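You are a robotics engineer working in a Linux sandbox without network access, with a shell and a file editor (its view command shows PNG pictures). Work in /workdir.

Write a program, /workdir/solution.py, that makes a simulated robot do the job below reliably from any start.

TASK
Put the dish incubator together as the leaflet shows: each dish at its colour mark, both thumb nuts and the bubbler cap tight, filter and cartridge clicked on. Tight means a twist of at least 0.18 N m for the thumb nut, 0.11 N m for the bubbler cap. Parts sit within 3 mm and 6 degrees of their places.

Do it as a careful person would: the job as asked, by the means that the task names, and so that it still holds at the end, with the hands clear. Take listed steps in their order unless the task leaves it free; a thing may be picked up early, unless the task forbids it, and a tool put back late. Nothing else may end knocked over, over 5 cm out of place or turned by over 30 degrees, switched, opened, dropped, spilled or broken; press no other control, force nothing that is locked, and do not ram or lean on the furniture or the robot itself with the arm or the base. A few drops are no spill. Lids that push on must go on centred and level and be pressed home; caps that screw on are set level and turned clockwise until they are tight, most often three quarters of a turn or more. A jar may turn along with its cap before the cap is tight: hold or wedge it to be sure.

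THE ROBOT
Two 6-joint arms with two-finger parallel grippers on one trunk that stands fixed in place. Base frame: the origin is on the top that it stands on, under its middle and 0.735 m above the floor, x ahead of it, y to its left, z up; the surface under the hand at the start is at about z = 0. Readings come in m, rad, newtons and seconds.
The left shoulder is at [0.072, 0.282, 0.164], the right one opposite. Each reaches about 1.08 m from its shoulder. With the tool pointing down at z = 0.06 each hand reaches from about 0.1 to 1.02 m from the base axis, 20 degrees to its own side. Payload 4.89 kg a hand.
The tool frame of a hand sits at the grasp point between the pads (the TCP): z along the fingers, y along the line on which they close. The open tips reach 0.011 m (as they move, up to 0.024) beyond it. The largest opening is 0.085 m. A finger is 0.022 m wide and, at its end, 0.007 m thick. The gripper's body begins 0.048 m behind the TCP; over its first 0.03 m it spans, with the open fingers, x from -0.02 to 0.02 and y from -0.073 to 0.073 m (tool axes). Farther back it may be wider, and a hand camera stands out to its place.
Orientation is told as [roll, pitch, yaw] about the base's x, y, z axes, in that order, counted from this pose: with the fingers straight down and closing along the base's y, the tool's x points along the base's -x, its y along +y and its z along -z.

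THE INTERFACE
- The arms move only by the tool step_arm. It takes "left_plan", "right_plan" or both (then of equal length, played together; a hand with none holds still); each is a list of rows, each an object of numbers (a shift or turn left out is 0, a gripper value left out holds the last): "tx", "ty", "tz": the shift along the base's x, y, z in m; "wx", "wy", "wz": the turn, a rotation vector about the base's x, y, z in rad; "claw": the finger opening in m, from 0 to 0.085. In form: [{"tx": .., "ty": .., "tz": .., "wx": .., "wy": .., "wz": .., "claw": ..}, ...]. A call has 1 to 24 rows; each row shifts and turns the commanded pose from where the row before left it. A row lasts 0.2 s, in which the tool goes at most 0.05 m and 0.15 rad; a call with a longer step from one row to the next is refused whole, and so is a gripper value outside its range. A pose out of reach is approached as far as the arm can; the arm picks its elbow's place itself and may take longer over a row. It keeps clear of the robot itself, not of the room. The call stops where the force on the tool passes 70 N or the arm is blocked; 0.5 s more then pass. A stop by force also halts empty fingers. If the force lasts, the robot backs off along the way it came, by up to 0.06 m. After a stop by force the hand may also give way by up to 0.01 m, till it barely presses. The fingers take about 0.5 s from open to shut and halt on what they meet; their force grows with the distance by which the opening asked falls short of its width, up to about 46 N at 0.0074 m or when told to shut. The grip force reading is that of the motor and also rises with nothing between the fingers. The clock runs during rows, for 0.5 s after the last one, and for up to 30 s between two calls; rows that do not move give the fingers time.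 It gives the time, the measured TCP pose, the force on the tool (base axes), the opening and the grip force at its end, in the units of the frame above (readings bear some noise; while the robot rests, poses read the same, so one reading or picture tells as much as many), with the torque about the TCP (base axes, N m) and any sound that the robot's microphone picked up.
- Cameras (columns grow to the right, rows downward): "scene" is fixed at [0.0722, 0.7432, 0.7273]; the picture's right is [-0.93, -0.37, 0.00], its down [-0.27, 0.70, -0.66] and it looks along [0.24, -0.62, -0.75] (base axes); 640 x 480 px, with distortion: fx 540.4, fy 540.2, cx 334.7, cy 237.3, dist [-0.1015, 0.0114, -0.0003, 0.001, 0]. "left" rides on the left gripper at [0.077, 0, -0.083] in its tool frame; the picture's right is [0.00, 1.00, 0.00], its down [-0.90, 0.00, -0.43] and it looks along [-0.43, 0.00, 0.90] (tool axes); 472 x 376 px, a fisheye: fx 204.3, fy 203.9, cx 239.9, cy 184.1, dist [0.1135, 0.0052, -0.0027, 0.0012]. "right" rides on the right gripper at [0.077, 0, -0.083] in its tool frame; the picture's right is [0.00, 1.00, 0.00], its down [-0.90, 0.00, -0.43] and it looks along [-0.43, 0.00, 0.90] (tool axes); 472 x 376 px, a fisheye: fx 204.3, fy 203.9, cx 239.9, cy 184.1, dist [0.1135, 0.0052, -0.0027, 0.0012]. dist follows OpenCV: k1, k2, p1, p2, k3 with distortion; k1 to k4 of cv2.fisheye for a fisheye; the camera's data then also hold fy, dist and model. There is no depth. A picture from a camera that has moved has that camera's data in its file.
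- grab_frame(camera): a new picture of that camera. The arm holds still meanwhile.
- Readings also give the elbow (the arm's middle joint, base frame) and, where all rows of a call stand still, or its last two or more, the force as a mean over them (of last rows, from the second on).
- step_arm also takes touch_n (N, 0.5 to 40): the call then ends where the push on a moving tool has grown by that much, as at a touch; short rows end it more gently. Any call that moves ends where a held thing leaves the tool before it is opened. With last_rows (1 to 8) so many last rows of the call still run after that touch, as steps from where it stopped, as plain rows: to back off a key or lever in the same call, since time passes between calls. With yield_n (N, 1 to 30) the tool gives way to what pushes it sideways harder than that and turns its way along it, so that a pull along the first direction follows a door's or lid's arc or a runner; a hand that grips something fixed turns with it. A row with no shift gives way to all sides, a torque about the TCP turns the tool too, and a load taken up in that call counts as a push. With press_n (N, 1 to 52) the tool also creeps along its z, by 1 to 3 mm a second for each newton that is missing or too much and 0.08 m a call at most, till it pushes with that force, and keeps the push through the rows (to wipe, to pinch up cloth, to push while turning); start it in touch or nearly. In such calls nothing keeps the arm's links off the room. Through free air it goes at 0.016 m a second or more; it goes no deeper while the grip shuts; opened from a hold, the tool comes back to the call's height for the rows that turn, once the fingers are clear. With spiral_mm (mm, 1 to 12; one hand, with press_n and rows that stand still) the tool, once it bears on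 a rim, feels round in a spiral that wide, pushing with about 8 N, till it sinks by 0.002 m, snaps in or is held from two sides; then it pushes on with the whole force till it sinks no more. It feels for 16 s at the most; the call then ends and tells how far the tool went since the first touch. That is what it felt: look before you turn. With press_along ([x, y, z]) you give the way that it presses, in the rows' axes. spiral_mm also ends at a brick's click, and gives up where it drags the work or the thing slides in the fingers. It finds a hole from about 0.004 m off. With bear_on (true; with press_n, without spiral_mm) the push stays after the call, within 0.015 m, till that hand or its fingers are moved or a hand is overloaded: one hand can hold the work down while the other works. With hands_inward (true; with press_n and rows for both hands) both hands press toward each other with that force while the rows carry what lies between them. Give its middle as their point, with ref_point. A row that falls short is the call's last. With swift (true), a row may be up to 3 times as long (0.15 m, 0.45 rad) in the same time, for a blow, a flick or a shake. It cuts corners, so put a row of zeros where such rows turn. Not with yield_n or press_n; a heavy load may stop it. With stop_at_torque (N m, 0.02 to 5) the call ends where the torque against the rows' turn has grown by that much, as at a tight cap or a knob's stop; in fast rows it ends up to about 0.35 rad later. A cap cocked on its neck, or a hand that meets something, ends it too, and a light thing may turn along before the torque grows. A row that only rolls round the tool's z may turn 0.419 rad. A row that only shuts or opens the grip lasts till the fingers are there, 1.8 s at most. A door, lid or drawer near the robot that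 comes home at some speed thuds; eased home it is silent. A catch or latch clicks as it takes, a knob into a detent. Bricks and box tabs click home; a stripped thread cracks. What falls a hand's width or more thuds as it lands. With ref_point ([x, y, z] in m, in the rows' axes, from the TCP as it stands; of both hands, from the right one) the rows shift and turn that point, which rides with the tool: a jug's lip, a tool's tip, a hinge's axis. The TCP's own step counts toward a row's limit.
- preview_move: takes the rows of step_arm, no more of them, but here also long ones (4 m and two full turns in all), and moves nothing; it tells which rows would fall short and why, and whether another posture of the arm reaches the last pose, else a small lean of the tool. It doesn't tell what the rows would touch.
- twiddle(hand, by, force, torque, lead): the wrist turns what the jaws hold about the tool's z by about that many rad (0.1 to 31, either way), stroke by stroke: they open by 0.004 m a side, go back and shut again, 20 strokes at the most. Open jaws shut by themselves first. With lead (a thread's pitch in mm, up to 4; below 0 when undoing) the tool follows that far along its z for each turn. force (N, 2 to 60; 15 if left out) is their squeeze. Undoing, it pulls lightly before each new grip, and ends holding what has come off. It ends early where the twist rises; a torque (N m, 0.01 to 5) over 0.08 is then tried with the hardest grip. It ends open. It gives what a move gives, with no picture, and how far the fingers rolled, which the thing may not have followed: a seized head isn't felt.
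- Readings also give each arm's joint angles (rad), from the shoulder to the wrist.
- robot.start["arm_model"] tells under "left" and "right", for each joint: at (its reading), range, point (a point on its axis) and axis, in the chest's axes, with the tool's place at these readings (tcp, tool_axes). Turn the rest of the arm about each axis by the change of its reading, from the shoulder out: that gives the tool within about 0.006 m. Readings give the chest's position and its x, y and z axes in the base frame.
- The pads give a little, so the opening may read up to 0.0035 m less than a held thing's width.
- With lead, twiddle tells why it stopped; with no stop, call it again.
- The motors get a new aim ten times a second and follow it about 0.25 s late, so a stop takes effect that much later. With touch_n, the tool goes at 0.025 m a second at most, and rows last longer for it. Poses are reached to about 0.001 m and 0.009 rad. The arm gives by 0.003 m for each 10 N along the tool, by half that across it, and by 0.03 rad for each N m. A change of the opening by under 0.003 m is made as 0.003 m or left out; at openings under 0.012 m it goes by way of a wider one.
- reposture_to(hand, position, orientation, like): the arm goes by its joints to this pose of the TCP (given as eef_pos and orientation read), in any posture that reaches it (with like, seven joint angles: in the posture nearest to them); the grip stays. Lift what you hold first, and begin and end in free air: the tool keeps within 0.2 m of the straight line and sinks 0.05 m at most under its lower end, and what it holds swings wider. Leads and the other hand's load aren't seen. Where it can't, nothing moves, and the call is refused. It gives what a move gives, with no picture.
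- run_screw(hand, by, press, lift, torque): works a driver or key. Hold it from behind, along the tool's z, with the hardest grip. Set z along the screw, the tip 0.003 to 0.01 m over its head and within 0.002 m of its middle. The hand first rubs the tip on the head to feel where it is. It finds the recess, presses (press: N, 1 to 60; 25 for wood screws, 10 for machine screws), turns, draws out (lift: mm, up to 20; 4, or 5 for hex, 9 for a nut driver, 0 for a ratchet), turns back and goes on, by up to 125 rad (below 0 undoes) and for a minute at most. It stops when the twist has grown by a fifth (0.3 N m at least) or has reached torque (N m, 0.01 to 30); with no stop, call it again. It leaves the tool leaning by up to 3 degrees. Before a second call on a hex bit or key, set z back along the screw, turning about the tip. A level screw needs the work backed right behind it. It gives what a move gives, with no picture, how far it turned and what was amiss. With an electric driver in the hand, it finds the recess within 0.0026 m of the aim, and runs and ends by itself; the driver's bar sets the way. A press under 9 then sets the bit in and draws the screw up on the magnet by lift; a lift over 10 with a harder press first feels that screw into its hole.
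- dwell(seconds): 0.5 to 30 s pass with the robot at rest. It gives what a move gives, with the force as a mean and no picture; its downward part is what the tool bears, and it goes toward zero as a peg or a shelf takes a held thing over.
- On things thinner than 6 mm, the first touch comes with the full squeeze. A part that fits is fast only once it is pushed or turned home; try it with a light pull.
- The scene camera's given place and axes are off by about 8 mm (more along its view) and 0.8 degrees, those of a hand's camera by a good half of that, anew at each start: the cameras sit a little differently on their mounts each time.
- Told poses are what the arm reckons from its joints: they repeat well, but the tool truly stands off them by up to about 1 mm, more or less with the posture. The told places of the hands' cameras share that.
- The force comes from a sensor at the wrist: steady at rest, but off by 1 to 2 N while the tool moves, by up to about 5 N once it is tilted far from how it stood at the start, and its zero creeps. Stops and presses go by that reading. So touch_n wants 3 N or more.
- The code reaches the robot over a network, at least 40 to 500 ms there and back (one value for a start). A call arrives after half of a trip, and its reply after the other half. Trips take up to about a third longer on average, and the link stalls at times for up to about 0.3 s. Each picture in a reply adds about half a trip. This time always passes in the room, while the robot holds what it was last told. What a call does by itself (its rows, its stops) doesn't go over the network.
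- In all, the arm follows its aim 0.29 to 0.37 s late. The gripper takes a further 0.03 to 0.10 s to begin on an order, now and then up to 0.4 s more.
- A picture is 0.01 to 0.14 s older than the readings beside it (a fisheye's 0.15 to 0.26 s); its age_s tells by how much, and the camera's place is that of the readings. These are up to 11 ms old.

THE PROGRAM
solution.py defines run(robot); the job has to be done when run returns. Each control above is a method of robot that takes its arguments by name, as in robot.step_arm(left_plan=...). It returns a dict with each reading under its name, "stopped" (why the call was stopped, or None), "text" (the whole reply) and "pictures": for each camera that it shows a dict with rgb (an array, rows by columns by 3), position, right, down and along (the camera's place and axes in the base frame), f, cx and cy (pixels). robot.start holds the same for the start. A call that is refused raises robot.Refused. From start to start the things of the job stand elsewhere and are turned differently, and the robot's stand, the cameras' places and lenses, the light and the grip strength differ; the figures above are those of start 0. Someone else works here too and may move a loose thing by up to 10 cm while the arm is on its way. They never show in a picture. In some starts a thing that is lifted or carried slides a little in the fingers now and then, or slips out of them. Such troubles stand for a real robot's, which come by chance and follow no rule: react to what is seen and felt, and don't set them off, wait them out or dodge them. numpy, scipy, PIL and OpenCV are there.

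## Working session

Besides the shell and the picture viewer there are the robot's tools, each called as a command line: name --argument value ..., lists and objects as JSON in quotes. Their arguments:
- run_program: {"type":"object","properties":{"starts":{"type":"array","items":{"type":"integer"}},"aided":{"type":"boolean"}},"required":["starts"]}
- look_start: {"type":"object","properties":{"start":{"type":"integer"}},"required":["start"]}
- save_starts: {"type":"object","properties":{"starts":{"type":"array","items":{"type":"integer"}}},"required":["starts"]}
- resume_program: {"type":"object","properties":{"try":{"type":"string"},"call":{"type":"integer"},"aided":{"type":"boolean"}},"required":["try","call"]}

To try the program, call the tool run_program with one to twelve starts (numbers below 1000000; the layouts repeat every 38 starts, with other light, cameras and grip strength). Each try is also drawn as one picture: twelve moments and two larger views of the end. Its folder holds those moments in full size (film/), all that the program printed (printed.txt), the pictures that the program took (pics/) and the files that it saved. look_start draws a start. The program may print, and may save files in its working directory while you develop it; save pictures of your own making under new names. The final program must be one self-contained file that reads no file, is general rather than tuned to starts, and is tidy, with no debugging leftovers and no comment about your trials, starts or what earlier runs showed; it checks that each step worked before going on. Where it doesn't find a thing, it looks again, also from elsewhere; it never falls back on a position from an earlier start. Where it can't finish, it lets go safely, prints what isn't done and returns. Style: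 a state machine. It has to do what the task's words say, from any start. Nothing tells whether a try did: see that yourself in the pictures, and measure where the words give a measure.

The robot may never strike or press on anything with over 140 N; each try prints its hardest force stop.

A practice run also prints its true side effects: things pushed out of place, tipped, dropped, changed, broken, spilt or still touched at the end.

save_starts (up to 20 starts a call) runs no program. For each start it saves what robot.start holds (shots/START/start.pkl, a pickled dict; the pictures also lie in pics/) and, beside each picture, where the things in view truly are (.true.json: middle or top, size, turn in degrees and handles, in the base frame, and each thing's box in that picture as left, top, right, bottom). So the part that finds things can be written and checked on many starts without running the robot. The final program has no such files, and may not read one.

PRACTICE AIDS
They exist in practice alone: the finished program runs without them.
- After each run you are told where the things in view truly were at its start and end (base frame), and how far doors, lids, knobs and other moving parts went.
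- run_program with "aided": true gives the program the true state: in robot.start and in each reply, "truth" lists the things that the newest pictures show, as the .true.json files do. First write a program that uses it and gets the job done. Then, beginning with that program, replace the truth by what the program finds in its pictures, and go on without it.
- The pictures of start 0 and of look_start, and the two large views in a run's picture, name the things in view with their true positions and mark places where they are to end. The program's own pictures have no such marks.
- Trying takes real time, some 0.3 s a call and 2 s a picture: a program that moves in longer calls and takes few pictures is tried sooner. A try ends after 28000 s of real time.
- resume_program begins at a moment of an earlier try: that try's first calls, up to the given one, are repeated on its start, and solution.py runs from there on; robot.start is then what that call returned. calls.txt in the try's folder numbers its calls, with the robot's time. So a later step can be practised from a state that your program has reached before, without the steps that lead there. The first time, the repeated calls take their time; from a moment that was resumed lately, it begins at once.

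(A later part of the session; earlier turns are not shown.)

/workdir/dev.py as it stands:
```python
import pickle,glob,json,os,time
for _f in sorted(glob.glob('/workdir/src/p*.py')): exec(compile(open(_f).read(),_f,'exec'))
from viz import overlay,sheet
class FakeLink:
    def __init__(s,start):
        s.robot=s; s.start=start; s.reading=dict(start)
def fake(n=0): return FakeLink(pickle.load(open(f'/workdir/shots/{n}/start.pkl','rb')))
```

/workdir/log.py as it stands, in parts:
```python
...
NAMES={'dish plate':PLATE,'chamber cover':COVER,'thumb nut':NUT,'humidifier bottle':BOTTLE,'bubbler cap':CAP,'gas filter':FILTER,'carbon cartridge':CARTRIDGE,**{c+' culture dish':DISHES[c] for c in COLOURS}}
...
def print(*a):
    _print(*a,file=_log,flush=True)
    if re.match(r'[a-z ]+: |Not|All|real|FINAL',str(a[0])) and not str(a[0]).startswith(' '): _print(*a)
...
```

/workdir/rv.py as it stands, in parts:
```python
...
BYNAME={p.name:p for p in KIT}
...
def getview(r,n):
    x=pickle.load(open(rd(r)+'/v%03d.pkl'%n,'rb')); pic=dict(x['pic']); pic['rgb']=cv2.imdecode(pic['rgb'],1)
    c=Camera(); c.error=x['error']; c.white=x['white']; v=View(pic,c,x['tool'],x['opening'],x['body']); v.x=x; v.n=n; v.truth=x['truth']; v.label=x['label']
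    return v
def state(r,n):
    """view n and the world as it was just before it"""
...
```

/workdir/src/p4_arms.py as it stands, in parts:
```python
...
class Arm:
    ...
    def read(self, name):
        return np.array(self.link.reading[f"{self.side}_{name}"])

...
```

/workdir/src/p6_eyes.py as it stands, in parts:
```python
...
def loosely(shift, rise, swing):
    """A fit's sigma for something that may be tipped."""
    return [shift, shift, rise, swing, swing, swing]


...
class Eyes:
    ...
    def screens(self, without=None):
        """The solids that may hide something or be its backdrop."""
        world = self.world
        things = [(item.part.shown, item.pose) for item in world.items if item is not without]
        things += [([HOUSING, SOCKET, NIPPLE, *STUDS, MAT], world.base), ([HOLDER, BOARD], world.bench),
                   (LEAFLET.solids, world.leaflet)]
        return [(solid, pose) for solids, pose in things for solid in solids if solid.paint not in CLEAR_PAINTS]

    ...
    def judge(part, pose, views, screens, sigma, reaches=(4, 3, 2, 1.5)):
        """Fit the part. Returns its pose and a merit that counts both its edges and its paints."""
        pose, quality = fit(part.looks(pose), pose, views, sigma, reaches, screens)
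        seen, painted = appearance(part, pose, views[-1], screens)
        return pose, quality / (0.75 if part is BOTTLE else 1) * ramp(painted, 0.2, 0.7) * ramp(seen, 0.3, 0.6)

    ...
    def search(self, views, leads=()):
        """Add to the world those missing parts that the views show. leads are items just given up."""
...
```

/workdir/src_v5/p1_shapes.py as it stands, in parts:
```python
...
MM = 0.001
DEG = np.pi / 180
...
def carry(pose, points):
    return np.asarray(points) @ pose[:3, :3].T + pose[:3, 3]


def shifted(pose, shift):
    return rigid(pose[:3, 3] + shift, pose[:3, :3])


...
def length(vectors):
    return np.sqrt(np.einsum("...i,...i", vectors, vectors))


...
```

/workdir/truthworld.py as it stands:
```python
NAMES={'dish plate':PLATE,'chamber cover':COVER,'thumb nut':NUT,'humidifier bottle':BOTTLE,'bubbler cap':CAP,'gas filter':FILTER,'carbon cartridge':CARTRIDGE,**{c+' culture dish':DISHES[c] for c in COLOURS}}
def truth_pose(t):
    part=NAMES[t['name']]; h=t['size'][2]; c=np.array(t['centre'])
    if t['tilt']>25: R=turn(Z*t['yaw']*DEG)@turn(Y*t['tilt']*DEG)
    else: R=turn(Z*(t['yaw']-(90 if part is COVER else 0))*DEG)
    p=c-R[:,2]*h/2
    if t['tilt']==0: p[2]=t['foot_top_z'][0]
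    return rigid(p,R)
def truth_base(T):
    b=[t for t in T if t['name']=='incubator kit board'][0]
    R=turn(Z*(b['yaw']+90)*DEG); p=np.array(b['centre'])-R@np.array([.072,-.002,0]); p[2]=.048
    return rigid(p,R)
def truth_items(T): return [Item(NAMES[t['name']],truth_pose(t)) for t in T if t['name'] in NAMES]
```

View /workdir/runs/032_start143/film.png

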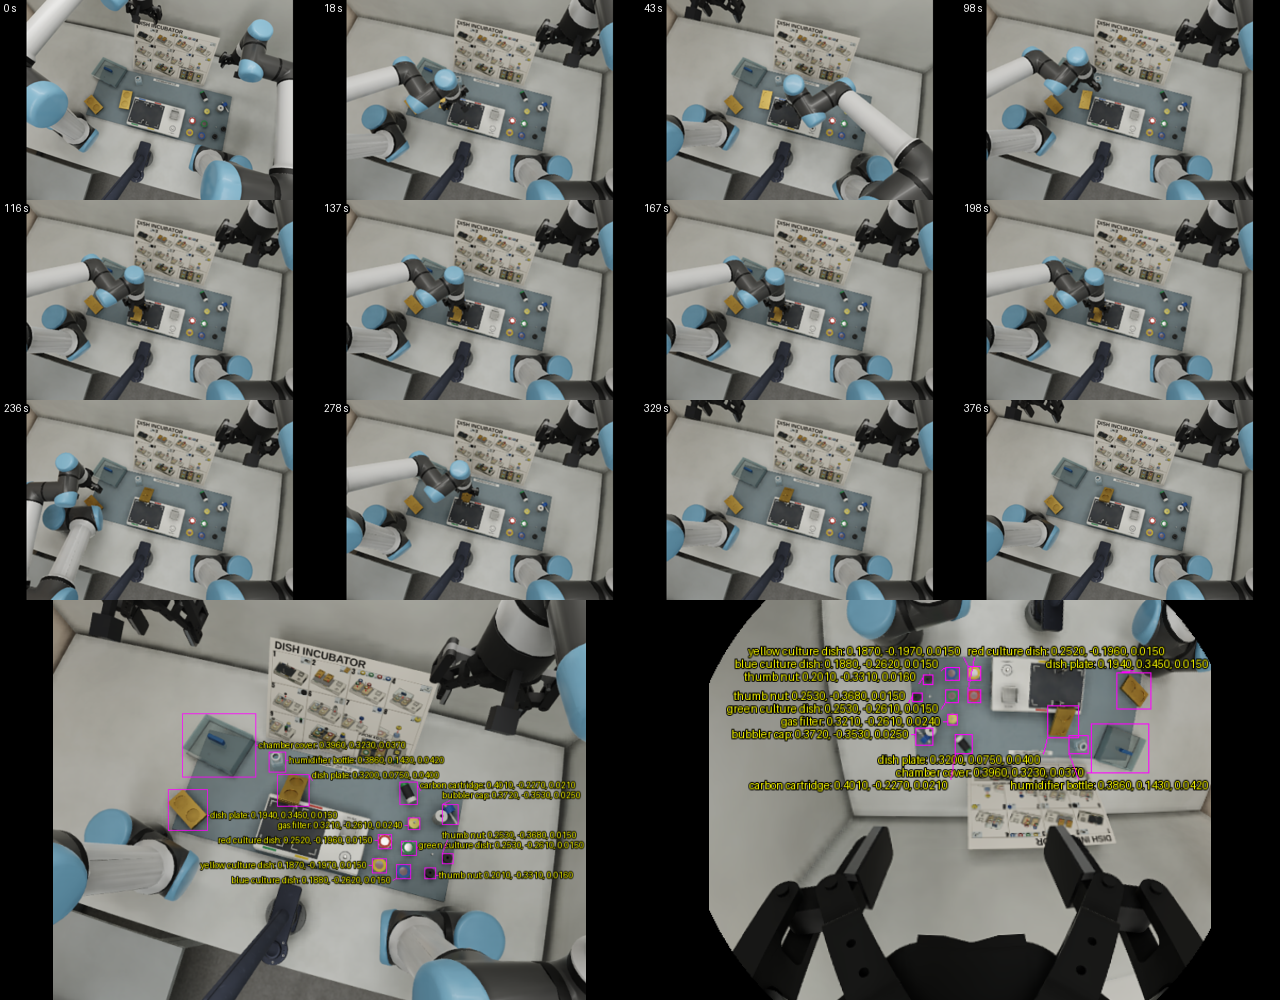

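```bash
cd /workdir && cat src/p3_vision.py; cat rv.py | head -60; sed -n 60,110p log.py
```

```text
# ---------------------------------------------------------------- pictures

CLEAR_PAINTS = ("glass", "water")
BLENDS_WITH = {"black": ("hand", "mat"), "water": ("board",)}
VIVID_PAINTS = (*COLOURS, "pink", "black", "water")


def ramp(value, low, high):
    return np.clip((value - low) / (high - low), 0, 1)


def likeness(paint, colours, sheen=0.0):
    """How far white-balanced colours look like this paint, from 0 to 1. A sheen makes a paint look paler."""
    red, green, blue = np.moveaxis(colours, -1, 0)
    top, low = colours.max(-1), colours.min(-1)
    scale = top + 0.06
    depth = scale - sheen * low
    if paint == "red":
        return ramp((red - np.maximum(green, blue)) / depth, 0.28, 0.42)
    if paint == "green":
        return ramp((green - np.maximum(red, blue)) / depth, 0.10, 0.22)
    if paint == "blue":
        return ramp((blue - red) / depth, 0.25, 0.40) * ramp((blue - green) / depth, 0.08, 0.18)
    if paint == "yellow":
        return ramp((np.minimum(red, green) - blue) / depth, 0.17, 0.30)
    if paint == "pink":
        return ramp((red - green) / depth, 0.08, 0.16) * ramp(blue - green, -0.02, 0.02) * ramp(low / scale, 0.5, 0.6)
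    tint = (blue - red) / scale
    if paint == "black":
        grey = ramp(top, 0.55, 0.42) * ramp((top - low) / scale, 0.13, 0.07)
        shining = ramp(top - sheen, 0.55, 0.42) * ramp((top - low) / scale, 0.07, 0.04)
        return np.maximum.reduce([ramp(top, 0.2, 0.12), grey, shining])
    if paint == "water":
        return ramp(top, 0.3, 0.4) * ramp(tint, 0.05, 0.11) * ramp(tint, 0.45, 0.35)
    if paint == "board":
        return ramp(top, 0.2, 0.3) * ramp(tint, 0.04, 0.09)
    if paint == "mat":
        return ramp(top, 0.62, 0.45) * ramp(top - low, 0.16, 0.09)
    if paint == "white":
        return ramp(top, 0.3, 0.5) * ramp(tint, 0.12, 0.05) * ramp((top - low) / scale, 0.25, 0.15)
    return ramp(top, 0.3, 0.5) * ramp(tint, -0.04, 0.0) * ramp((top - low) / scale, 0.42, 0.32)


class Camera:
    """What has been learnt about a hand's camera: its mount's error and its white."""

    def __init__(self):
        self.error = np.zeros(9)  # shift, turn, then scale and centre of the lens
        self.white = None


class View:
    """One picture from a hand's camera."""

    def __init__(self, picture, camera, tool, opening, body=np.zeros((0, 4))):
        self.picture, self.camera, self.tool, self.body = picture, camera, tool, body
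        axes = np.array([picture["right"], picture["down"], picture["along"]], float).T
        self.told = rigid(picture["position"], turn(rotvec(axes)))
        self.fingers = [(solid, tool) for solid in finger_solids(opening)]
        rgb = np.asarray(picture["rgb"], np.float32)
        if camera.white is None:
            camera.white = self.bench_white(rgb)
        self.image = rgb / camera.white
        self.recalibrate()

    @staticmethod
    def bench_white(rgb):
        pixels = rgb[:len(rgb) // 2].reshape(-1, 3)
        level = pixels.min(1)
        low, high = np.percentile(level, [72, 92])
        return np.median(pixels[(level >= low) & (level <= high)], axis=0).astype(np.float32)

    def recalibrate(self):
        error, picture = self.camera.error, self.picture
        self.pose = self.told @ rigid(error[:3], turn(error[3:6]))
        self.eye = self.pose[:3, 3]
        self.focal = np.array([picture["f"], picture["fy"]]) * (1 + error[6])
        self.middle = np.array([picture["cx"], picture["cy"]]) - 0.5 + error[7:9] * picture["f"]

    def bend(self, angle):
        return angle * np.polyval([*self.picture["dist"][::-1], 1], angle ** 2)

    def project(self, points):
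        local = (points - self.eye) @ self.pose[:3, :3]
        off_axis = length(local[..., :2]) + 1e-12
        bent = self.bend(np.arctan2(off_axis, local[..., 2]))
        return local[..., :2] * (bent / off_axis)[..., None] * self.focal + self.middle

    def ray(self, pixels):
        flat = (pixels - self.middle) / self.focal
        angles = np.linspace(0, 1.4, 200)
        angle = np.interp(length(flat), self.bend(angles), angles)[..., None]
        return np.concatenate([unit(flat) * np.sin(angle), np.cos(angle)], -1) @ self.pose[:3, :3].T

    def at_height(self, pixels, height):
        rays = self.ray(pixels)
        return self.eye + rays * ((height - self.eye[2]) / np.minimum(rays[..., 2:], -0.05))

    def in_frame(self, pixels, margin=4):
        size = np.array(self.image.shape[1::-1])
        inside = ((pixels > margin) & (pixels < size - 1 - margin)).all(-1)
        return inside & (length(pixels - self.middle) < 0.51 * size[0] - margin)

    def colours(self, pixels):
        grid = pixels.reshape(len(pixels), -1, 2).astype(np.float32)
        sampled = cv2.remap(self.image, grid, None, cv2.INTER_CUBIC, borderMode=cv2.BORDER_REPLICATE)
        return sampled.reshape(*pixels.shape[:-1], 3)

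    def paint_at(self, paint, points, sheen=0.0):
        return likeness(paint, self.colours(self.project(points)), sheen)

    def behind(self, points, screens):
        hidden = np.zeros(len(points), bool)
        for solid, pose in screens:
            back = inverse(pose)
            hidden |= solid.hides(carry(back, points), carry(back, self.eye))
        return hidden

    def sees(self, points, screens=()):
        """Which points are in the picture and not behind the fingers or a screen."""
        return self.in_frame(self.project(points)) & ~self.behind(points, [*self.fingers, *screens])

    def blends(self, points, paint, screens):
        """Which points are seen against something of this paint."""
        alike = (paint, *BLENDS_WITH.get(paint, ()))
        backdrop = [screen for screen in [*self.fingers, *screens] if screen[0].paint in alike]
        return self.behind(2 * points - self.eye, backdrop)

    def off_sight_line(self, points, target):
        """How far points are from the line between the eye and target."""
        way, offsets = target - self.eye, points - self.eye
        return length(offsets - np.clip(offsets @ way / (way @ way), 0, 1)[..., None] * way)

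    def may_matter(self, screen, part, pose):
        """Whether a screen may be in front of the part or right behind it."""
        solid, place = screen
        gap = self.off_sight_line(carry(place, solid.centre), 2 * carry(pose, part.middle) - self.eye)
        return gap < 1.5 * part.bound + length(solid.half)

    def shows_robot_at(self, point):
        return (self.off_sight_line(self.body[:, :3], point) < self.body[:, 3]).any()


# ---------------------------------------------------------------- fitting models to pictures

PIXEL_NOISE = 0.8


class Edges:
    """A model's edge points in one view, each matched with an edge of the picture."""

    def __init__(self, solids, pose, view, reach, screens=()):
        eye = carry(inverse(pose), view.eye)
        groups = [solid.edges(eye) for solid in solids]
        owner = np.repeat(np.arange(len(solids)), [len(group) for group in groups])
        rows = np.vstack(groups)
        lifted = rows[:, :3] + 0.1 * MM * unit(eye - rows[:, :3])
        due = np.where(rows[:, 9], 0.1, np.where(rows[:, 10], 0.7, 1.0))
        for index, solid in enumerate(solids):
            if solid.paint == "glass":
                due[owner == index] *= 0.4
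            if solid.paint not in CLEAR_PAINTS:
                due[(owner != index) & solid.hides(lifted, eye)] = 0
        seen = (due > 0) & view.sees(carry(pose, lifted), screens)
        beside = carry(pose, rows[:, :3] + 2 * MM * unit(rows[:, 6:9]))
        for index, solid in enumerate(solids):
            outline = seen & (owner == index) & ~rows[:, 9:].any(1)
            if solid.paint in VIVID_PAINTS and outline.any():
                own = [(other, pose) for other in solids if other is not solid and other.paint == solid.paint]
                due[outline] *= ~view.blends(beside[outline], solid.paint, [*screens, *own])
        seen &= due > 0
        self.view, self.owner, self.local = view, owner[seen], rows[seen, :3]
        self.due, self.due_hidden, self.leak = due[seen], due[~seen].sum(), 0
        self.normal, self.target, self.weight = np.zeros((0, 2)), np.zeros((0, 2)), np.zeros(0)
        if seen.any():
            self.match(solids, pose, rows[seen], reach)

    def match(self, solids, pose, rows, reach):
        """Search across each edge for the nearest step out of the solid's paint."""
        view = self.view
        pixels = view.project(carry(pose, self.local))
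        tangent = unit(view.project(carry(pose, self.local + 0.1 * MM * rows[:, 3:6])) - pixels)
        outward = view.project(carry(pose, self.local + 0.1 * MM * rows[:, 6:9])) - pixels
        normal = tangent[:, ::-1] * (1, -1)
        normal *= np.sign((normal * outward).sum(1) + 1e-12)[:, None]
        pad = 4
        steps = np.arange(-round(2 * reach) - pad, round(2 * reach) + pad + 1) / 2
        line = pixels[:, None] + steps[:, None] * normal[:, None]
        profile = sum(view.colours(line + side * tangent[:, None]) for side in (-0.8, 0, 0.8)) / 3
        slope, level = length(np.gradient(profile ** 2, axis=1)), profile.mean((1, 2))[:, None]
        contrast = np.tanh(length(profile[:, :-2 * pad] - profile[:, 2 * pad:]) / (0.07 + 0.12 * level))
        like = np.zeros_like(slope)
        for index in np.unique(self.owner):
            solid, own = solids[index], self.owner == index
            sheen = solid.sheen * ramp(np.percentile(profile[own, 0].min(-1), 75), 0.37, 0.63)
            like[own] = likeness(solid.paint, profile[own], sheen)
            if solid.paint == "water":
                tint = cv2.blur((profile[own, :, 2] - profile[own, :, 0]) / level[own], (5, 1))
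                slope[own] = -np.gradient(tint, axis=1)
                contrast[own] = ramp(tint[:, :-2 * pad] - tint[:, 2 * pad:], 0.01, 0.09)
        inner, outer = like[:, :-2 * pad], like[:, 2 * pad:]
        before, peak, after = (slope[:, pad + k:slope.shape[1] - pad + k] for k in (-1, 0, 1))
        crease, hole = rows[:, 9:10] > 0, rows[:, 10:11] > 0
        vivid = np.array([solid.paint in VIVID_PAINTS for solid in solids])[self.owner, None] & ~crease & ~hole
        shade = np.log(np.abs(profile).max(-1) + 0.06)
        more_paint = outer * ramp(shade[:, 2 * pad:] - shade[:, :-2 * pad], 0.45, 0.25)
        merit = contrast * inner * np.where(crease, outer, np.where(vivid, 1 - 0.8 * more_paint, 1 - 0.4 * outer))
        self.leak = (like[:, -1] * ramp(shade[:, -1] - shade[:, 0], 0.45, 0.25)) @ vivid[:, 0]
        merit *= (peak >= before) & (peak > after)
        steps = steps[pad:-pad]
        best = np.arange(len(rows)), (merit * np.exp(-0.5 * (steps / reach) ** 2)).argmax(1)
        curve = np.minimum(before - 2 * peak + after, -1e-9)[best]
        offset = steps[best[1]] + np.clip(0.25 * (before - after)[best] / curve, -0.25, 0.25)
        self.normal, self.target, self.weight = normal, pixels + offset[:, None] * normal, merit[best]

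    def misses(self, pose):
        """Distances in pixels from the model's edge points to their matches."""
        return ((self.view.project(carry(pose, self.local)) - self.target) * self.normal).sum(1)


def solve_step(misses, weight, offset, sigma, scale):
    """One robust Gauss-Newton step on offset, which is expected to be within sigma of zero."""
    now = misses(offset)
    slopes = np.stack([misses(offset + 1e-5 * axis) - now for axis in np.eye(len(offset))], 1) / 1e-5
    weight = weight / (1 + (now / scale) ** 2) / PIXEL_NOISE ** 2
    information = slopes.T @ (slopes * weight[:, None]) + np.diag(sigma ** -2.0)
    return offset - np.linalg.solve(information, slopes.T @ (weight * now) + offset / sigma ** 2)


def fit(solids, pose, views, sigma, reaches=(6, 4, 3, 2, 1.5, 1.5), screens=(), frame=np.eye(3)):
    """Move a model onto its edges in the views. Returns its pose and the share of edges matched.

    sigma tells how sure the given pose is: three shifts and three turns along frame's axes.
    With nine more values, the error of the views' camera is fitted as well.
    """
    pivot, camera = carry(pose, solids[0].centre), views[0].camera
    known_error = camera.error

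    def moved(offset):
        if len(offset) > 6:
            camera.error = known_error + offset[6:]
            for view in views:
                view.recalibrate()
        return rigid(pivot + frame @ offset[:3], turn(frame @ offset[3:6])) @ shifted(pose, -pivot)

    def misses(offset):
        placed = moved(offset)
        return np.concatenate([edges.misses(placed) for edges in found])

    offset = np.zeros(len(sigma))
    for reach in reaches:
        found = [Edges(solids, moved(offset), view, reach, screens) for view in views]
        weight = np.concatenate([edges.weight for edges in found])
        if len(weight) < 8:
            return pose, 0.0
        for scale in (reach / 2, reach / 4):
            offset = solve_step(misses, weight, offset, np.asarray(sigma), scale)
    due, hidden = np.concatenate([edges.due for edges in found]), sum(edges.due_hidden for edges in found)
    matched = due @ (weight * np.exp(-0.5 * (misses(offset) / PIXEL_NOISE) ** 2)) - sum(edges.leak for edges in found)
    return moved(offset), min(matched / due.sum(), (matched + 0.4 * hidden) / (due.sum() + hidden))


def appearance(part, pose, view, screens):
    """How much of the part's near side is in sight, and how much of that has the part's paints."""
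    eye, facing, seen, painted = carry(inverse(pose), view.eye), 0, 1e-9, 0
    for solid in part.looks(pose):
        points, normals = part.skins[solid]
        points = points + 0.1 * MM * normals
        weight = np.maximum((unit(eye - points) * normals).sum(1), 0) ** 2
        for other in part.looks(pose):
            if other is not solid and other.paint != "glass":
                weight[other.hides(points, eye)] = 0
        points = carry(pose, points)
        facing += weight.sum()
        weight *= view.sees(points, screens)
        seen += weight.sum()
        painted += weight @ view.paint_at(solid.paint, points, solid.sheen)
    return seen / facing, painted / seen
from dev import *
exec(open('/workdir/truthworld.py').read())
np.set_printoptions(precision=1,suppress=True,linewidth=200)
BYNAME={p.name:p for p in KIT}
def rd(r): return glob.glob('/workdir/runs/%s*'%r)[0] if not r.startswith('/') else r
def getview(r,n):
    x=pickle.load(open(rd(r)+'/v%03d.pkl'%n,'rb')); pic=dict(x['pic']); pic['rgb']=cv2.imdecode(pic['rgb'],1)
    c=Camera(); c.error=x['error']; c.white=x['white']; v=View(pic,c,x['tool'],x['opening'],x['body']); v.x=x; v.n=n; v.truth=x['truth']; v.label=x['label']
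    return v
def state(r,n):
    """view n and the world as it was just before it"""
    v=getview(r,n); x=v.x; L=fake(0); w=World([Arm(L,'left'),Arm(L,'right')]); w.base,w.bench,w.leaflet_shift=x['base'],x['bench'],x['shift']
    for a in w.arms: L.reading[a.side+'_eef_pos']=a.rest[:3,3]
    e=Eyes(w); e.marks=x['marks']
    for name,pose,seated,dist,vn in x['items']:
        it=Item(BYNAME[name],pose); it.seated=seated; it.distance=dist
        if vn is not None and dist<NEAR: it.view=getview(r,vn)
        w.items.append(it)
    return v,w,e
def full(v): return np.clip(225*np.maximum(v.image[:,:,::-1],0)**0.8,0,255).astype(np.uint8)[::-1,::-1].copy()
def show(r,ns,cols=3,items=True,out='/workdir/view/a.png'):
    ims=[]
    for n in ns:
        v=getview(r,n); im=cv2.resize(full(v)[::-1,::-1].copy(),None,fx=1.3,fy=1.3,interpolation=cv2.INTER_CUBIC)
        try: its=getview(r,n+1).x['items']
        except Exception: its=v.x['items']
        for name,pose,seated,dist,vn in its if items else []:
            eye=carry(inverse(pose),v.eye)
            for s in BYNAME[name].shown:
                for p in v.project(carry(pose,s.edges(eye)[::2,:3])):
                    if np.abs(p).max()<2000: cv2.circle(im,tuple(int(c) for c in (p+.5)*1.3),0,(255,0,255),-1)
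        im=im[::-1,::-1].copy(); cv2.putText(im,'%d %s %s'%(n,v.label,v.x['part']),(5,20),0,.6,(0,0,255),2); ims.append(im)
    while len(ims)%cols: ims.append(ims[0]*0)
    cv2.imwrite(out,np.vstack([np.hstack(ims[i:i+cols]) for i in range(0,len(ims),cols)]))
def vs(part,pose,T):
    best=None
    for t in T or []:
        if NAMES.get(t['name']) is part:
            d=carry(pose,Z*t['size'][2]/2)-np.array(t['centre'])
            if best is None or length(d)<length(best[0]): best=(d,t)
    if best is None: return '-'
    return 'err%s tilt %d/%d'%(best[0]/MM,round(tilt(pose)/DEG),best[1]['tilt'])
if __name__=='__main__':
    import sys; show(sys.argv[1],[int(a) for a in sys.argv[2:]],cols=min(3,len(sys.argv)-2),items=not os.environ.get('RAW'))
    pickle.dump(dict(pic=pic,truth=D.truth,tool=v.tool,opening=self.opening,side=self.side,label=D.state,body=v.body,error=self.camera.error,white=self.camera.white,
        base=w.base,bench=w.bench,shift=w.leaflet_shift,marks=j.eyes.marks,items=[(i.part.name,i.pose,i.seated,i.distance,getattr(i.view,'n',None)) for i in w.items],
        part=j.step and j.step.part.name,hold=j.grasp and j.grasp.hold),open('v%03d.pkl'%D.n,'wb')); D.n+=1
    return v
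Arm.picture=picture
def logged(name):
    f=getattr(Job,name)
    def g(self):
        D.job=self; D.state=name; t=time.process_time(); n=D.n
        if name=='choose' and D.calls!=D.saved: D.saved=D.calls; save_state(self)
        try: return f(self)
        finally:
            s,gr,x=self.step,self.grasp,''
            if name=='survey': x='missing %s %s cam %s'%([p.name for p in self.world.missing()],self.eyes.marks,[(a.camera.error[:3]/MM) for a in self.arms])
            if name=='plan' and gr: x='%s lean %.0f/%.0f gap %.1f/%.1f aside %s'%(gr.arm.side,*(length(yaw_and_lean(p.tool)[1])/DEG for p in (gr.pick,gr.place)),gr.pick.gap/MM,gr.place.gap/MM,gr.aside)
            if name=='approach': x=vs_truth(s.part,gr.item.pose)
            if name=='grip': x='w %.1f'%(gr.arm.opening/MM)
            if name=='deliver': x='hold %s %s'%(vs_truth(s.part,gr.arm.pose@gr.hold),base_vs_truth(self.world))
            if name!='choose': print('%-8s %-11s c%d v%d t%.0f r%.0f cpu%.1f'%(name,s and s.part.name,D.calls,n,self.link.reading['t'],time.time()-D.t0,time.process_time()-t),x)
    setattr(Job,name,g)
for _n in 'survey choose seek inspect plan review approach grip deliver seat put_aside check screw click recover give_up finish'.split(): logged(_n)
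_st=Eyes.settle
def settle(self,item,view,sigma,*a):
    p=item.pose; q,m=self.judge(item.part,p,[view],self.screens(item),sigma); r=_st(self,item,view,sigma,*a)
    print('     settle %s m %.2f d%s a%.1f'%(item.part.name,m,(q-p)[:3,3]/MM,item.part.apart(q,p)[1]/DEG),vs_truth(item.part,q),base_vs_truth(self.world)); return r
Eyes.settle=settle
_feel=Arm.feel
def feel(self,goal,force=4,step=1.2*MM):
    r=_feel(self,goal,force,step)
    if D.state=='seat' and force==4: print('     feel',r,(self.pose-D.job.grasp.place.tool)[:3,3]/MM,'F',self.read('contact_force'))
    return r
Arm.feel=feel
_run=run
def run(robot):
    t=time.time(); _run(robot); print('real %.0f s, calls %d, pictures %d'%(time.time()-t,D.calls,D.n))
def verdict():
    j=D.job; T={}
    if D.truth is None or not j.steps: return
    for t in D.seen+j.link.call('grab_frame',camera='scene')['truth']: T[t['name'],tuple(np.round(np.array(t['centre'])/.03))]=t
    T=list(T.values())
    b=[t for t in D.seen if 'base' in t['name']][-1:]
    if not b: return
    R=turn(Z*heading(j.world.base)); p=np.array(b[0]['centre'])+R@(0,.002,0); p[2]=.048; j.world.base=rigid(p,R); out=[]
    for s in j.steps:
        D.truth=T; r=vs_truth(s.part,s.nominal(j.world)); print('     final',s.part.name,r)
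```

```bash
cd /workdir && grep -B20 "does not go in" runs/032_start120/log.txt | cut -c1-140; grep -B6 -A8 "all the way down" runs/032_start122/log.txt | cut -c1-160; grep -B5 -A8 "did not close" runs/032_start149/log.txt | cut -c1-160; grep -h "hold err" runs/03[02]_*/log.txt | awk -F'[][]' '{split($2,a," "); if (a[3]>2.5||a[3]<-2.5||a[1]*a[1]+a[2]*a[2]>4) print}' | sed 's/c[0-9]* v[0-9]* t[0-9]* r[0-9]* cpu[0-9.]*//' | cut -c1-100
```

```text
approach dish plate  c38 v11 t100 r288 cpu0.3 err[-0.1 -0.1 -0.5] tilt 0/0 yaw -0
grip     dish plate  c41 v12 t107 r301 cpu0.0 w 56.0
deliver  dish plate  c43 v12 t110 r311 cpu0.1 hold err[ 0.8 -0.1  5.1] tilt 0/0 yaw -0 base[0.  0.4]
     feel True [-0.2 -0.2  5.6] F [-0.4  0.  -1.7]
     feel True [1.2 0.5 5.6] F [-0.8  0.2 -1.5]
     feel True [-0.2  0.9  8.8] F [-0.2  0.2 -1.4]
     feel True [-0.2  0.6  5.4] F [-0.4 -0.1 -1.7]
     feel True [-0.3 -0.8  8.3] F [ 3.2 -0.1 -2.1]
     feel True [-0.5 -1.6  8.4] F [-0.4  0.  -1.6]
     feel True [ 1.5 -1.1  5.6] F [-0.5  0.2 -1.1]
     feel True [-0.1  0.5  5.4] F [-0.8  0.2 -1.4]
     feel True [ 0.2 -1.2  5.9] F [-0.9  0.3 -1.6]
     feel True [2.6 1.1 9.5] F [-0.7  0.3 -1.4]
     feel True [ 0.9  2.9 10.7] F [-0.7  0.3 -1.3]
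     feel True [-1.6  2.4 10.3] F [-1.  0. -1.]
     feel True [-2.7 -0.2 10.6] F [-0.4 -0.1 -1.2]
     feel True [-1.7 -1.9 10.1] F [-0.7  0.3 -1. ]
     feel True [ 0.5 -3.8 10.4] F [-0.8 -0.2 -1. ]
     feel True [ 2.2 -1.4  9.6] F [-0.5  0.2 -1.6]
seat     dish plate  c93 v13 t215 r587 cpu0.2 
dish plate: it does not go in
check    dish plate  c92 v20 t193 r496 cpu0.1 
inspect  blue dish   c96 v21 t203 r519 cpu6.2 
plan     blue dish   c98 v22 t203 r529 cpu0.6 left lean 0/0 gap 9.8/5.8 aside False
approach blue dish   c101 v22 t213 r537 cpu0.2 err[ 0.2  0.7 -0. ] tilt 0/0 yaw 0
     lower stop [ 0.1 -0.4  3.2] [ 0.7 -0.3  5.5] [-17.  11.   1.]
grip     blue dish   c103 v23 t218 r547 cpu0.0 w 57.6
blue dish: the left hand did not get all the way down
recover  blue dish   c105 v23 t221 r552 cpu0.0 
inspect  blue dish   c109 v23 t225 r560 cpu0.3 
plan     blue dish   c111 v24 t225 r562 cpu0.6 left lean 0/0 gap 9.8/5.8 aside False
approach blue dish   c114 v24 t230 r570 cpu0.4 err[ 0.6  0.  -0. ] tilt 0/0 yaw 0
grip     blue dish   c117 v25 t237 r579 cpu0.0 w 36.4
     settle dish plate m 0.47 d[-0.   0.4 -0. ] a0.1 err[ 0.   0.3 -0.5] tilt 0/0 yaw -1 base[-0.  -0.2]
deliver  blue dish   c119 v25 t241 r590 cpu0.2 hold err[ 0.6 -0.9  2.6] tilt 0/0 yaw 0 base[-0.  -0.2]
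     feel True [ 0.9 -0.1  1.9] F [0.  0.7 0.7]
check    red dish    c113 v25 t221 r549 cpu0.1 
inspect  green dish  c117 v26 t226 r558 cpu0.2 
plan     green dish  c119 v27 t226 r561 cpu0.9 right lean 0/0 gap 9.8/5.8 aside False
approach green dish  c122 v27 t233 r570 cpu0.2 err[-0.1 -0.5 -0. ] tilt 0/0 yaw 0
grip     green dish  c125 v28 t239 r581 cpu0.0 w 33.2
green dish: the fingers did not close on it
recover  green dish  c127 v28 t242 r585 cpu0.0 
seek     green dish  c131 v28 t247 r594 cpu0.4 
inspect  green dish  c134 v29 t250 r599 cpu0.4 
plan     green dish  c136 v30 t250 r603 cpu1.1 right lean 0/0 gap 9.8/5.8 aside False
approach green dish  c139 v30 t256 r611 cpu0.4 err[-0.  -0.5 -0. ] tilt 0/0 yaw 0
grip     green dish  c142 v31 t263 r621 cpu0.0 w 36.3
     settle dish plate m 0.38 d[-0.1 -0.4 -0. ] a0.1 err[-0.4 -0.4 -0.5] tilt 0/0 yaw -0 base[-0.1 -0.3]
deliver  green dish  c144 v31 t267 r632 cpu0.2 hold err[0.5 0.5 0.7] tilt 0/1 yaw 0 base[-0.1 -0.3]
deliver  green dish   hold err[-27.6 102.7 131.5] tilt 0/0 yaw 0 base[0.1 0.2]
deliver  dish plate   hold err[-47.   26.8 119. ] tilt 0/0 yaw -25 base[-1.6 -0.7]
deliver  cartridge    hold err[-23.1  13.  147.4] tilt 75/90 yaw 0 base[ 1.5 -0.4]
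deliver  cover        hold err[-25.6 -30.3 114.7] tilt 0/0 yaw -8 base[-0.3 -0.2]
deliver  bubbler cap  hold err[ 1.8 -1.5 -0.3] tilt 0/0 yaw 0 base[ 0.  -0.8]
deliver  cartridge    hold err[-93.7 247.5 164.6] tilt 21/90 yaw 0 base[-1.   0.3]
deliver  dish plate   hold err[ 0.8 -0.1  5.1] tilt 0/0 yaw -0 base[0.  0.4]
deliver  cover        hold err[ 0.2 -0.4  7.8] tilt 0/0 yaw 0 base[0.4 0.4]
deliver  cartridge    hold err[-0.8  1.6  3.1] tilt 0/2 yaw 0 base[0.8 0.4]
deliver  dish plate   hold err[  3.1 -21.1 118.9] tilt 0/0 yaw -20 base[ 0.5 -0.1]
deliver  blue dish    hold err[ 0.6 -0.9  2.6] tilt 0/0 yaw 0 base[-0.  -0.2]
deliver  yellow dish  hold err[ 40.  195.5  78.3] tilt 0/0 yaw 0 base[ 0.3 -0.1]
deliver  thumb nut    hold err[-1.9 56.1 97.6] tilt 0/0 yaw 0 base[ 0.3 -0. ]
deliver  dish plate   hold err[ 1.9 -0.2  4.5] tilt 1/1 yaw 0 base[-0.4 -0.5]
deliver  dish plate   hold err[-0.1 -0.1  7.6] tilt 0/4 yaw -0 base[-0.3  0.7]
deliver  cover        hold err[-11.3 -20.3 115.1] tilt 1/0 yaw -1 base[-0.1 -0.3]
deliver  cartridge    hold err[-61.   27.8 191.4] tilt 79/90 yaw 0 base[-0.  -0.3]
deliver  thumb nut    hold err[-0.1  0.  -2.9] tilt 0/0 yaw 0 base[ 0.2 -0.8]
deliver  blue dish    hold err[ 0.4 -0.8  4.8] tilt 0/1 yaw 0 base[0.3 0.3]
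```

```bash
cd /workdir && cat > t55.py <<'EOF'
from rv import *
import sys
res=collections.defaultdict(list)
for d in sorted(glob.glob('runs/02[789]_*')+glob.glob('runs/03[02]_*')):
    r=os.path.basename(d)
    for l in open(d+'/log.txt'):
        if not l.startswith('deliver'): continue
        n=int(l.split(' v')[1].split()[0])
        try: v=getview('/workdir/'+d,n)
        except Exception: continue
        if v.label!='deliver' or not v.truth: continue
        v,w,e=state('/workdir/'+d,n); part=BYNAME[v.x['part']]; pose=v.tool@v.x['hold']
        it=min([i for i in w.items if i.part is part],key=lambda i:length((i.pose-pose)[:3,3]))
        ts=[np.array(t['centre']) for t in v.truth if NAMES.get(t['name']) is part]
        if not ts: continue
        h=[t for t in v.truth if NAMES.get(t['name']) is part][0]['size'][2]/2
        c=min(ts,key=lambda c:length(c-carry(pose,h*Z)))
        sc=e.screens(it)
        q,m=max((e.judge(part,shifted(pose,-s*MM*Z),[v],sc,loosely(1.5*MM,3*MM,2*DEG)) for s in (0,4,8,12)),key=lambda p:p[1])
        res[part.name.split()[-1]].append((r,n,(carry(pose,h*Z)-c)/MM,(carry(q,h*Z)-c)/MM,m))
pickle.dump(dict(res),open('t55.pkl','wb'))
for k,R in res.items():
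    a=np.array([x[2] for x in R]); b=np.array([x[3] for x in R]); m=np.array([x[4] for x in R])
    print(k,len(R),'before rms',np.sqrt((a**2).mean(0)),'after mean',b.mean(0),'rms',np.sqrt((b**2).mean(0)),'max',np.abs(b).max(0),'merit',np.percentile(m,[0,10,50]).round(2).tolist())
    for x in R:
        if abs(x[2][2])>2.5 or abs(x[3][2])>2.5: print('    ',x[0],x[1],x[2],x[3],round(x[4],2))
EOF
time python3 t55.py | cut -c1-170 | head -120
```

```text
plate 124 before rms [0.8 0.4 1.8] after mean [ 0.2 -0.  -1.1] rms [0.6 0.6 1.3] max [2.  1.9 3.1] merit [-0.01, 0.53, 0.65]
     028_start76 12 [-1.3  0.1  7.7] [ 0.6 -0.  -1.6] 0.71
     028_start76 19 [-0.2  0.6  7.1] [ 0.5 -0.1 -1.4] 0.71
     029_start120 12 [0.3 0.3 6.1] [ 1.   0.7 -1.1] 0.67
     029_start120 24 [ 1.2 -0.3  5.6] [ 1.1  0.3 -1.1] 0.48
     029_start133 12 [-0.9  0.6  6.3] [-1.3  0.7  3.1] 0.5
     032_start120 12 [ 0.8 -0.1  5.1] [ 0.7  0.3 -1.3] 0.66
     032_start124 12 [ 1.9 -0.2  4.5] [ 0.5 -0.5 -1.4] 0.53
     032_start143 12 [-0.1 -0.1  7.6] [-0.2 -0.1  1.3] 0.47
dish 218 before rms [0.6 0.5 0.9] after mean [ 0.2 -0.1 -1.2] rms [0.6 0.6 1.4] max [2.  2.  3.5] merit [0.6, 0.69, 0.74]
     027_start77 19 [-0.2  0.8  3.2] [ 0.6  0.2 -1.7] 0.68
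     027_start90 26 [0.9 0.8 3.1] [ 1.   0.6 -0.8] 0.79
     028_start103 28 [ 0.  -0.2  3.1] [ 0.3 -0.8 -0.7] 0.71
     028_start108 24 [0.1 0.2 0.5] [ 0.4  0.7 -2.8] 0.79
     028_start77 20 [-0.6 -0.  -0.3] [-0.2  1.7 -3.5] 0.84
     028_start81 28 [-0.3  0.4 -0.2] [ 0.7  0.4 -2.8] 0.63
     029_start108 28 [ 0.3 -0.1  0.8] [ 0.8  0.2 -2.6] 0.77
     029_start108 32 [ 0.7 -0.2 -0.6] [ 0.5  0.6 -3.3] 0.87
     030_start138 24 [ 0.7  0.8 -0.3] [ 1.4  1.4 -2.9] 0.73
     032_start108 38 [ 0.  -0.4  0.1] [-0.   0.8 -2.6] 0.79
     032_start122 25 [ 0.6 -0.9  2.6] [ 0.6 -1.1 -1.1] 0.75
     032_start83 19 [ 0.4 -0.8  4.8] [ 1.2 -1.4 -1.6] 0.74
cover 53 before rms [0.4 1.1 2.1] after mean [-0.1  0.1 -0.8] rms [0.7 1.3 1.3] max [1.5 6.8 3.5] merit [0.47, 0.49, 0.57]
     028_start106 43 [-0.2  0.   6.8] [-1.   0.3 -1.1] 0.65
     028_start83 41 [ 0.1 -1.4  0. ] [-0.6 -2.  -3. ] 0.49
     028_start90 41 [0.2 0.3 5.2] [0.6 0.6 0.2] 0.61
     029_start118 38 [ 0.1 -0.5  3.9] [ 1.4 -1.4 -2.9] 0.6
     029_start122 38 [-0.2  0.2  3. ] [-0.5 -0.6 -2.3] 0.6
     029_start133 38 [ 0.3 -0.3  6.6] [-0.9 -2.  -2.5] 0.64
     030_start147 38 [ 0.1 -0.   0.2] [ 0.2 -1.9 -3.5] 0.6
     032_start120 41 [ 0.2 -0.4  7.8] [-0.  -0.3 -0.9] 0.68
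nut 107 before rms [0.7 0.4 1. ] after mean [-0.   0.  -0.9] rms [0.8 0.6 2. ] max [ 2.9  1.8 11.9] merit [0.25, 0.3, 0.63]
     027_start103 38 [ 0.6  0.  -0.5] [ 0.7 -0.8 -3.3] 0.33
     027_start111 35 [-3.6  1.4  4.8] [-2.2 -0.3  1.1] 0.64
     027_start90 41 [-0.2 -0.  -1.1] [ 0.7 -0.4 -3. ] 0.28
     028_start104 42 [-0.2 -0.6 -2.2] [ 1.1 -0.9 -4. ] 0.65
     028_start81 53 [-0.1  0.5  0.2] [ 1.3  0.3 -5.7] 0.3
     028_start83 45 [-0.1  0.1 -0.3] [ 2.2 -1.1 -4.7] 0.67
     028_start83 53 [ 0.1  0.4 -3. ] [-0.3  1.  -3.8] 0.38
     028_start87 46 [-0.3  0.2 -1.1] [ 0.6  0.9 -4.3] 0.29
     029_start108 48 [0.8 0.6 0.5] [ 1.7  0.6 -6.1] 0.33
     029_start131 50 [-0.4  0.   0.2] [ -0.6   0.5 -11.9] 0.39
     030_start147 46 [ 1.5 -0.5  0.1] [ 1.9 -0.7 -3.3] 0.28
     032_start124 48 [ 0.7  0.7 -1.2] [ 0.7  1.8 -4.1] 0.27
     032_start125 46 [ 0.3 -0.7  0.4] [ 0.6 -0.5 -3.5] 0.33
     032_start130 46 [-0.2 -0.4  0.1] [-0.3  0.6 -2.7] 0.33
     032_start151 46 [-0.1  0.  -2.9] [ 0.9 -0.5 -1.2] 0.3
     032_start83 41 [ 0.4  0.3 -2. ] [ 2.9 -1.3 -4.9] 0.67
bottle 51 before rms [0.6 0.5 1.5] after mean [-0.4  0.1 -0.6] rms [1.2 0.7 2.4] max [ 3.8  1.6 11.5] merit [0.19, 0.31, 0.47]
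     027_start81 41 [-0.5 -0.5  9.5] [-0.  -0.  -1.4] 0.49
     027_start90 44 [ 0.3  0.4 -0.2] [-2.7  0.2  2.9] 0.46
     029_start108 54 [-1.3 -0.4 -0.3] [-0.7 -0.6 -3.3] 0.55
     029_start132 52 [ 1.3  0.6 -0.3] [-1.5  1.2  2.6] 0.45
     030_start148 53 [-0.2 -0.1 -0.1] [-2.6 -0.5  3.5] 0.49
     032_start125 52 [ 1.5  0.4 -0.1] [ 3.8  1.3 -7.1] 0.22
     032_start129 63 [-0.1 -0.  -0.1] [ -0.8   1.3 -11.5] 0.64
cap 51 before rms [0.7 0.7 0.6] after mean [-0.2  0.2 -1.1] rms [1.2 1.  1.7] max [3.3 2.7 6. ] merit [0.29, 0.39, 0.48]
     029_start118 54 [-1.5  0.8 -0.8] [-3.3  1.5 -6. ] 0.46
     032_start124 60 [-0.6 -0.3  0.3] [-2.2 -1.3 -5.2] 0.32
     032_start149 62 [0.6 0.7 0.4] [ 0.8  0.5 -2.6] 0.61
     032_start83 62 [-0.6  0.1 -1.1] [-1.2  0.2 -5.1] 0.75
filter 49 before rms [0.6 0.5 0.8] after mean [ 0.2  0.1 -1.2] rms [0.6 0.6 1.3] max [1.4 1.3 2.2] merit [0.47, 0.5, 0.54]
cartridge 47 before rms [0.7 0.7 1. ] after mean [ 0.5  0.3 -0.7] rms [1.2 1.2 1. ] max [3.3 2.7 2.9] merit [0.24, 0.43, 0.52]
     027_start88 56 [-0.1 -0.1  4.3] [ 1.4 -1.6 -0.5] 0.61
     030_start137 67 [-1.1 -0.4  0.8] [-0.6  0.4 -2.9] 0.55
     032_start120 67 [-0.8  1.6  3.1] [-0.6  2.2 -0.2] 0.46
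real	1m18.667s
user	1m16.217s
sys	0m1.028s
```

```bash
cd /workdir && cat > t56.py <<'EOF'
import glob,re,collections,numpy as np
R=collections.defaultdict(list)
for d in sorted(glob.glob('runs/02[789]_*')+glob.glob('runs/03[02]_*')):
    cur=None
    for l in open(d+'/log.txt'):
        if l.startswith('deliver'):
            m=re.search(r'hold err\[(.*?)\]',l); cur=(l[9:21].strip().split(' c')[0].split()[-1],float(m.group(1).split()[2]) if m else np.nan,[])
        elif 'feel True' in l and cur: cur[2].append(float(re.search(r'\[(.*?)\]',l).group(1).split()[2]))
        elif l.startswith('seat') and cur: R[cur[0]].append((d[5:],cur[1],cur[2])); cur=None
for k in ('plate','dish'):
    one=[(s,t[0]) for d,s,t in R[k] if len(t)==1]; a=np.array(one); print(k,len(one),np.nanpercentile(a[:,1],[0,5,50,95,100]),np.nanpercentile(a[:,1]-a[:,0],[0,5,50,95,100]).round(1))
    for d,s,t in R[k]:
        if len(t)>1: print('  ',d,s,t)
EOF
python3 t56.py
```

```text
plate 108 [-0.8  -0.5   0.5   3.23  3.8 ] [-0.4 -0.2  0.4  3.1  3.5]
   028_start76 7.7 [10.5, 12.5, 11.3, 11.0, 8.0, 10.3, 12.6, 7.9, 11.2, 12.8, 12.8, 13.1, 13.1, 12.8, 11.2, 12.9, 13.0, 12.6, 11.2, 7.9, 10.8]
   028_start76 7.1 [7.0, 10.7, 7.0, 7.4, 10.6, 11.7, 10.2, 7.0, 9.6, 11.6, 11.9, 11.9, 10.9, 12.0, 12.0, 12.0, 11.6, 11.8, 7.2, 6.8, 10.2]
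   029_start108 1.1 [4.6, 4.1, 4.2, 8.9, 6.9, 8.0, 4.5]
   029_start120 6.1 [6.2, 9.4]
   029_start120 0.1 [13.8, 14.0, 14.1, 14.0, 14.1, 13.9, 14.2, 13.9, 14.0, 14.2, 13.8, 14.0, 14.0, 13.8, 14.0, 14.2, 13.9, 13.9, 13.7, 13.8, 14.1]
   029_start120 -0.7 [12.9, 12.8, 12.7, 12.8, 12.7, 12.8, 12.7, 12.7, 12.7, 12.8, 12.6, 12.8, 12.7, 12.8, 12.9, 12.7, 13.0, 12.9, 12.6, 13.0, 12.6]
   029_start120 -0.5 [12.6, 12.6, 12.7, 12.5, 12.7, 12.7, 12.6, 12.5, 12.6, 12.7, 12.7, 12.6, 12.6, 12.5, 12.8, 12.5, 12.6, 12.8, 12.8, 12.7, 12.9]
   029_start120 5.6 [18.7, 19.0, 18.7, 18.8, 18.8, 18.8, 19.0, 18.6, 18.7, 18.6, 18.8, 19.1, 18.8, 18.8, 18.7, 18.7, 18.7, 18.6, 18.6, 18.7, 18.6]
   029_start120 -0.8 [12.6, 12.3, 12.4, 12.2, 12.3, 12.3, 12.4, 12.3, 12.2, 12.6, 12.6, 12.4, 12.4, 16.0, 16.2, 16.2, 16.1, 16.2, 15.8, 15.9, 16.0]
   029_start120 0.4 [13.4, 13.3, 13.5, 13.4, 13.2, 13.8, 13.1, 13.5, 13.3, 13.2, 13.4, 13.5, 13.3, 13.3, 13.5, 13.2, 13.4, 13.3, 13.3, 13.4, 13.4]
   029_start131 0.2 [6.1, 5.5, 5.8, 6.0, 6.0, 1.3]
   029_start133 6.3 [6.8, 8.4, 6.2, 6.4, 6.7, 9.9, 6.7, 6.4, 6.4, 9.1, 11.3, 11.6, 9.9, 10.4, 10.3, 11.5, 11.5, 10.5, 6.3]
   030_start138 1.7 [4.6, 6.4, 5.3, 4.0]
   032_start120 5.1 [5.6, 5.6, 8.8, 5.4, 8.3, 8.4, 5.6, 5.4, 5.9, 9.5, 10.7, 10.3, 10.6, 10.1, 10.4, 9.6]
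   032_start124 4.5 [6.5, 6.1, 7.1, 7.1, 6.7, 9.2, 5.4, 4.8]
   032_start143 7.6 [7.3, 7.7, 10.3, 7.6, 9.9, 7.5, 7.6, 7.2, 7.6, 9.8, 12.6, 12.6, 10.0, 12.2, 12.0, 10.8]
dish 202 [-1.5 -0.7  0.3  1.2  1.9] [-0.9 -0.7 -0.2  0.4  0.8]
   027_start76 -0.2 [3.5, 3.6, 3.6, 3.5, -0.1]
   027_start77 3.2 [3.1, 2.9, 2.8, 7.1, 7.1, 6.9, 7.0, 7.0, 6.7, 7.1, 6.9, 7.0, 6.9, 6.9, 6.9, 6.8]
   027_start81 0.2 [2.8, 3.9, -0.1]
   027_start85 0.1 [4.0, 3.9, 3.2, -0.0]
   027_start90 3.1 [3.3, 3.1, 3.0, 7.1, 7.2, 7.4, 7.2, 7.1, 7.3, 7.1, 7.2, 7.1, 7.3, 7.2, 7.1, 7.3]
   028_start103 3.1 [2.9, 6.8, 2.8]
   028_start106 0.5 [3.3, 4.0, 3.9, 0.2]
   028_start81 -0.0 [3.2, 3.8, 2.7, -0.3]
   028_start83 -0.1 [2.9, 3.7, 4.0, -0.3]
   029_start108 0.1 [4.0, 3.4, 0.8]
   029_start124 1.2 [3.9, 0.7]
   029_start83 2.5 [2.3, 6.3, 6.5, 2.4]
   032_start120 0.9 [4.1, 4.5, 4.6, 0.9]
   032_start125 -0.6 [2.6, -0.2]
   032_start83 4.8 [4.2, 7.4, 4.2]
   032_start83 0.7 [3.1, 4.1, 4.1, 3.6, 0.7]
```

```bash
cd /workdir && cat > t57.py <<'EOF'
import glob,re
for d in sorted(glob.glob('runs/02[789]_*')+glob.glob('runs/03[02]_*')):
    L=open(d+'/log.txt').read().split('\n')
    for i,l in enumerate(L):
        if l.startswith('seat     dish plate') and 'feel True' in L[i-1]:
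            h=float(re.search(r'\[(.*?)\]',L[i-1]).group(1).split()[2])
            if 1.8<h<4.7: print(d[5:],L[i-1].strip()[:50],'|',L[i+1].strip()[18:110])
EOF
python3 t57.py
```

```text
027_start104 feel True [ 0.  -0.3  2.9] F [-0.2  0.1 -1.5] | m 0.51 d[ 0.8  0.3 -0. ] a0.8 err[ 0.4  1.3 -0.5] tilt 0/0 yaw 1 base[0.4 0.5]
027_start76 feel True [-0.5  0.   2.9] F [ 0.7 -0.3 -1.8] | m 0.58 d[-0.8  0.2 -0. ] a0.0 err[-0.9 -0.3 -0.5] tilt 0/0 yaw 0 base[-0.2 -0.6]
027_start85 feel True [ 0.3 -0.   2.4] F [-0.2 -0.1 -2.7] | m 0.45 d[-0.2  0.4 -0. ] a0.4 err[-0.1  0.6 -0.5] tilt 0/0 yaw 0 base[-0.3  0.3]
027_start87 feel True [ 0.1 -0.4  3.7] F [-1.  -0.5 -1.5] | m 0.52 d[ 0.   0.6 -0. ] a0.1 err[ 0.4  0.6 -0.5] tilt 0/0 yaw 0 base[0.9 1.5]
027_start88 feel True [0.5 0.3 3.1] F [ 0.  0. -1.] | m 0.49 d[-1.5 -0.4 -0. ] a0.2 err[-0.2 -1.4 -0.5] tilt 0/0 yaw -1 base[ 0.2 -1.2]
027_start90 feel True [ 0.4 -0.1  3.8] F [ 0.4  0.7 -2.7] | m 0.47 d[-1.3  0.2 -0. ] a0.2 err[-0.7  1.  -0.5] tilt 0/0 yaw 1 base[0.  1.1]
029_start108 feel True [ 1.4 -0.9  4.5] F [ 0.5  0.2 -1.3] | m 0.52 d[ 0.5 -0.7 -0. ] a0.0 err[-0.3  0.4 -0.5] tilt 0/0 yaw 1 base[-0.7  0.4]
029_start116 feel True [ 0.2 -0.3  3.5] F [ 0.9  0.6 -2. ] | m 0.23 d[ 0.3 -0.5 -0. ] a0.1 err[ 0.4  0.2 -0.5] tilt 0/0 yaw -0 base[-0.1 -0. ]
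029_start124 feel True [-0.3  0.7  3.3] F [ 1.7 -0.5 -1. ] | m 0.62 d[ 0.4  0.2 -0. ] a0.5 err[ 0.3 -0.9 -0.5] tilt 0/0 yaw -0 base[-0.4 -0.9]
029_start124 feel True [ 0.6 -0.5  3.4] F [ 1.2  0.4 -1.8] | m 0.53 d[-0.4 -0.  -0. ] a0.4 err[-0.2 -0.2 -0.5] tilt 0/0 yaw -0 base[-0.1 -0.7]
030_start137 feel True [ 0.5 -0.5  3.8] F [1.2 1.4 0.1] | m 0.54 d[-0.2  0.1 -0. ] a0.2 err[-1.   0.  -0.5] tilt 0/0 yaw 0 base[-0.9  0.2]
030_start138 feel True [-1.4  0.9  4. ] F [ 1.3 -0.7 -1.4] | m 0.56 d[ 0.1  0.3 -0. ] a0.2 err[ 0.2  0.4 -0.5] tilt 0/0 yaw -0 base[0.8 0.6]
```

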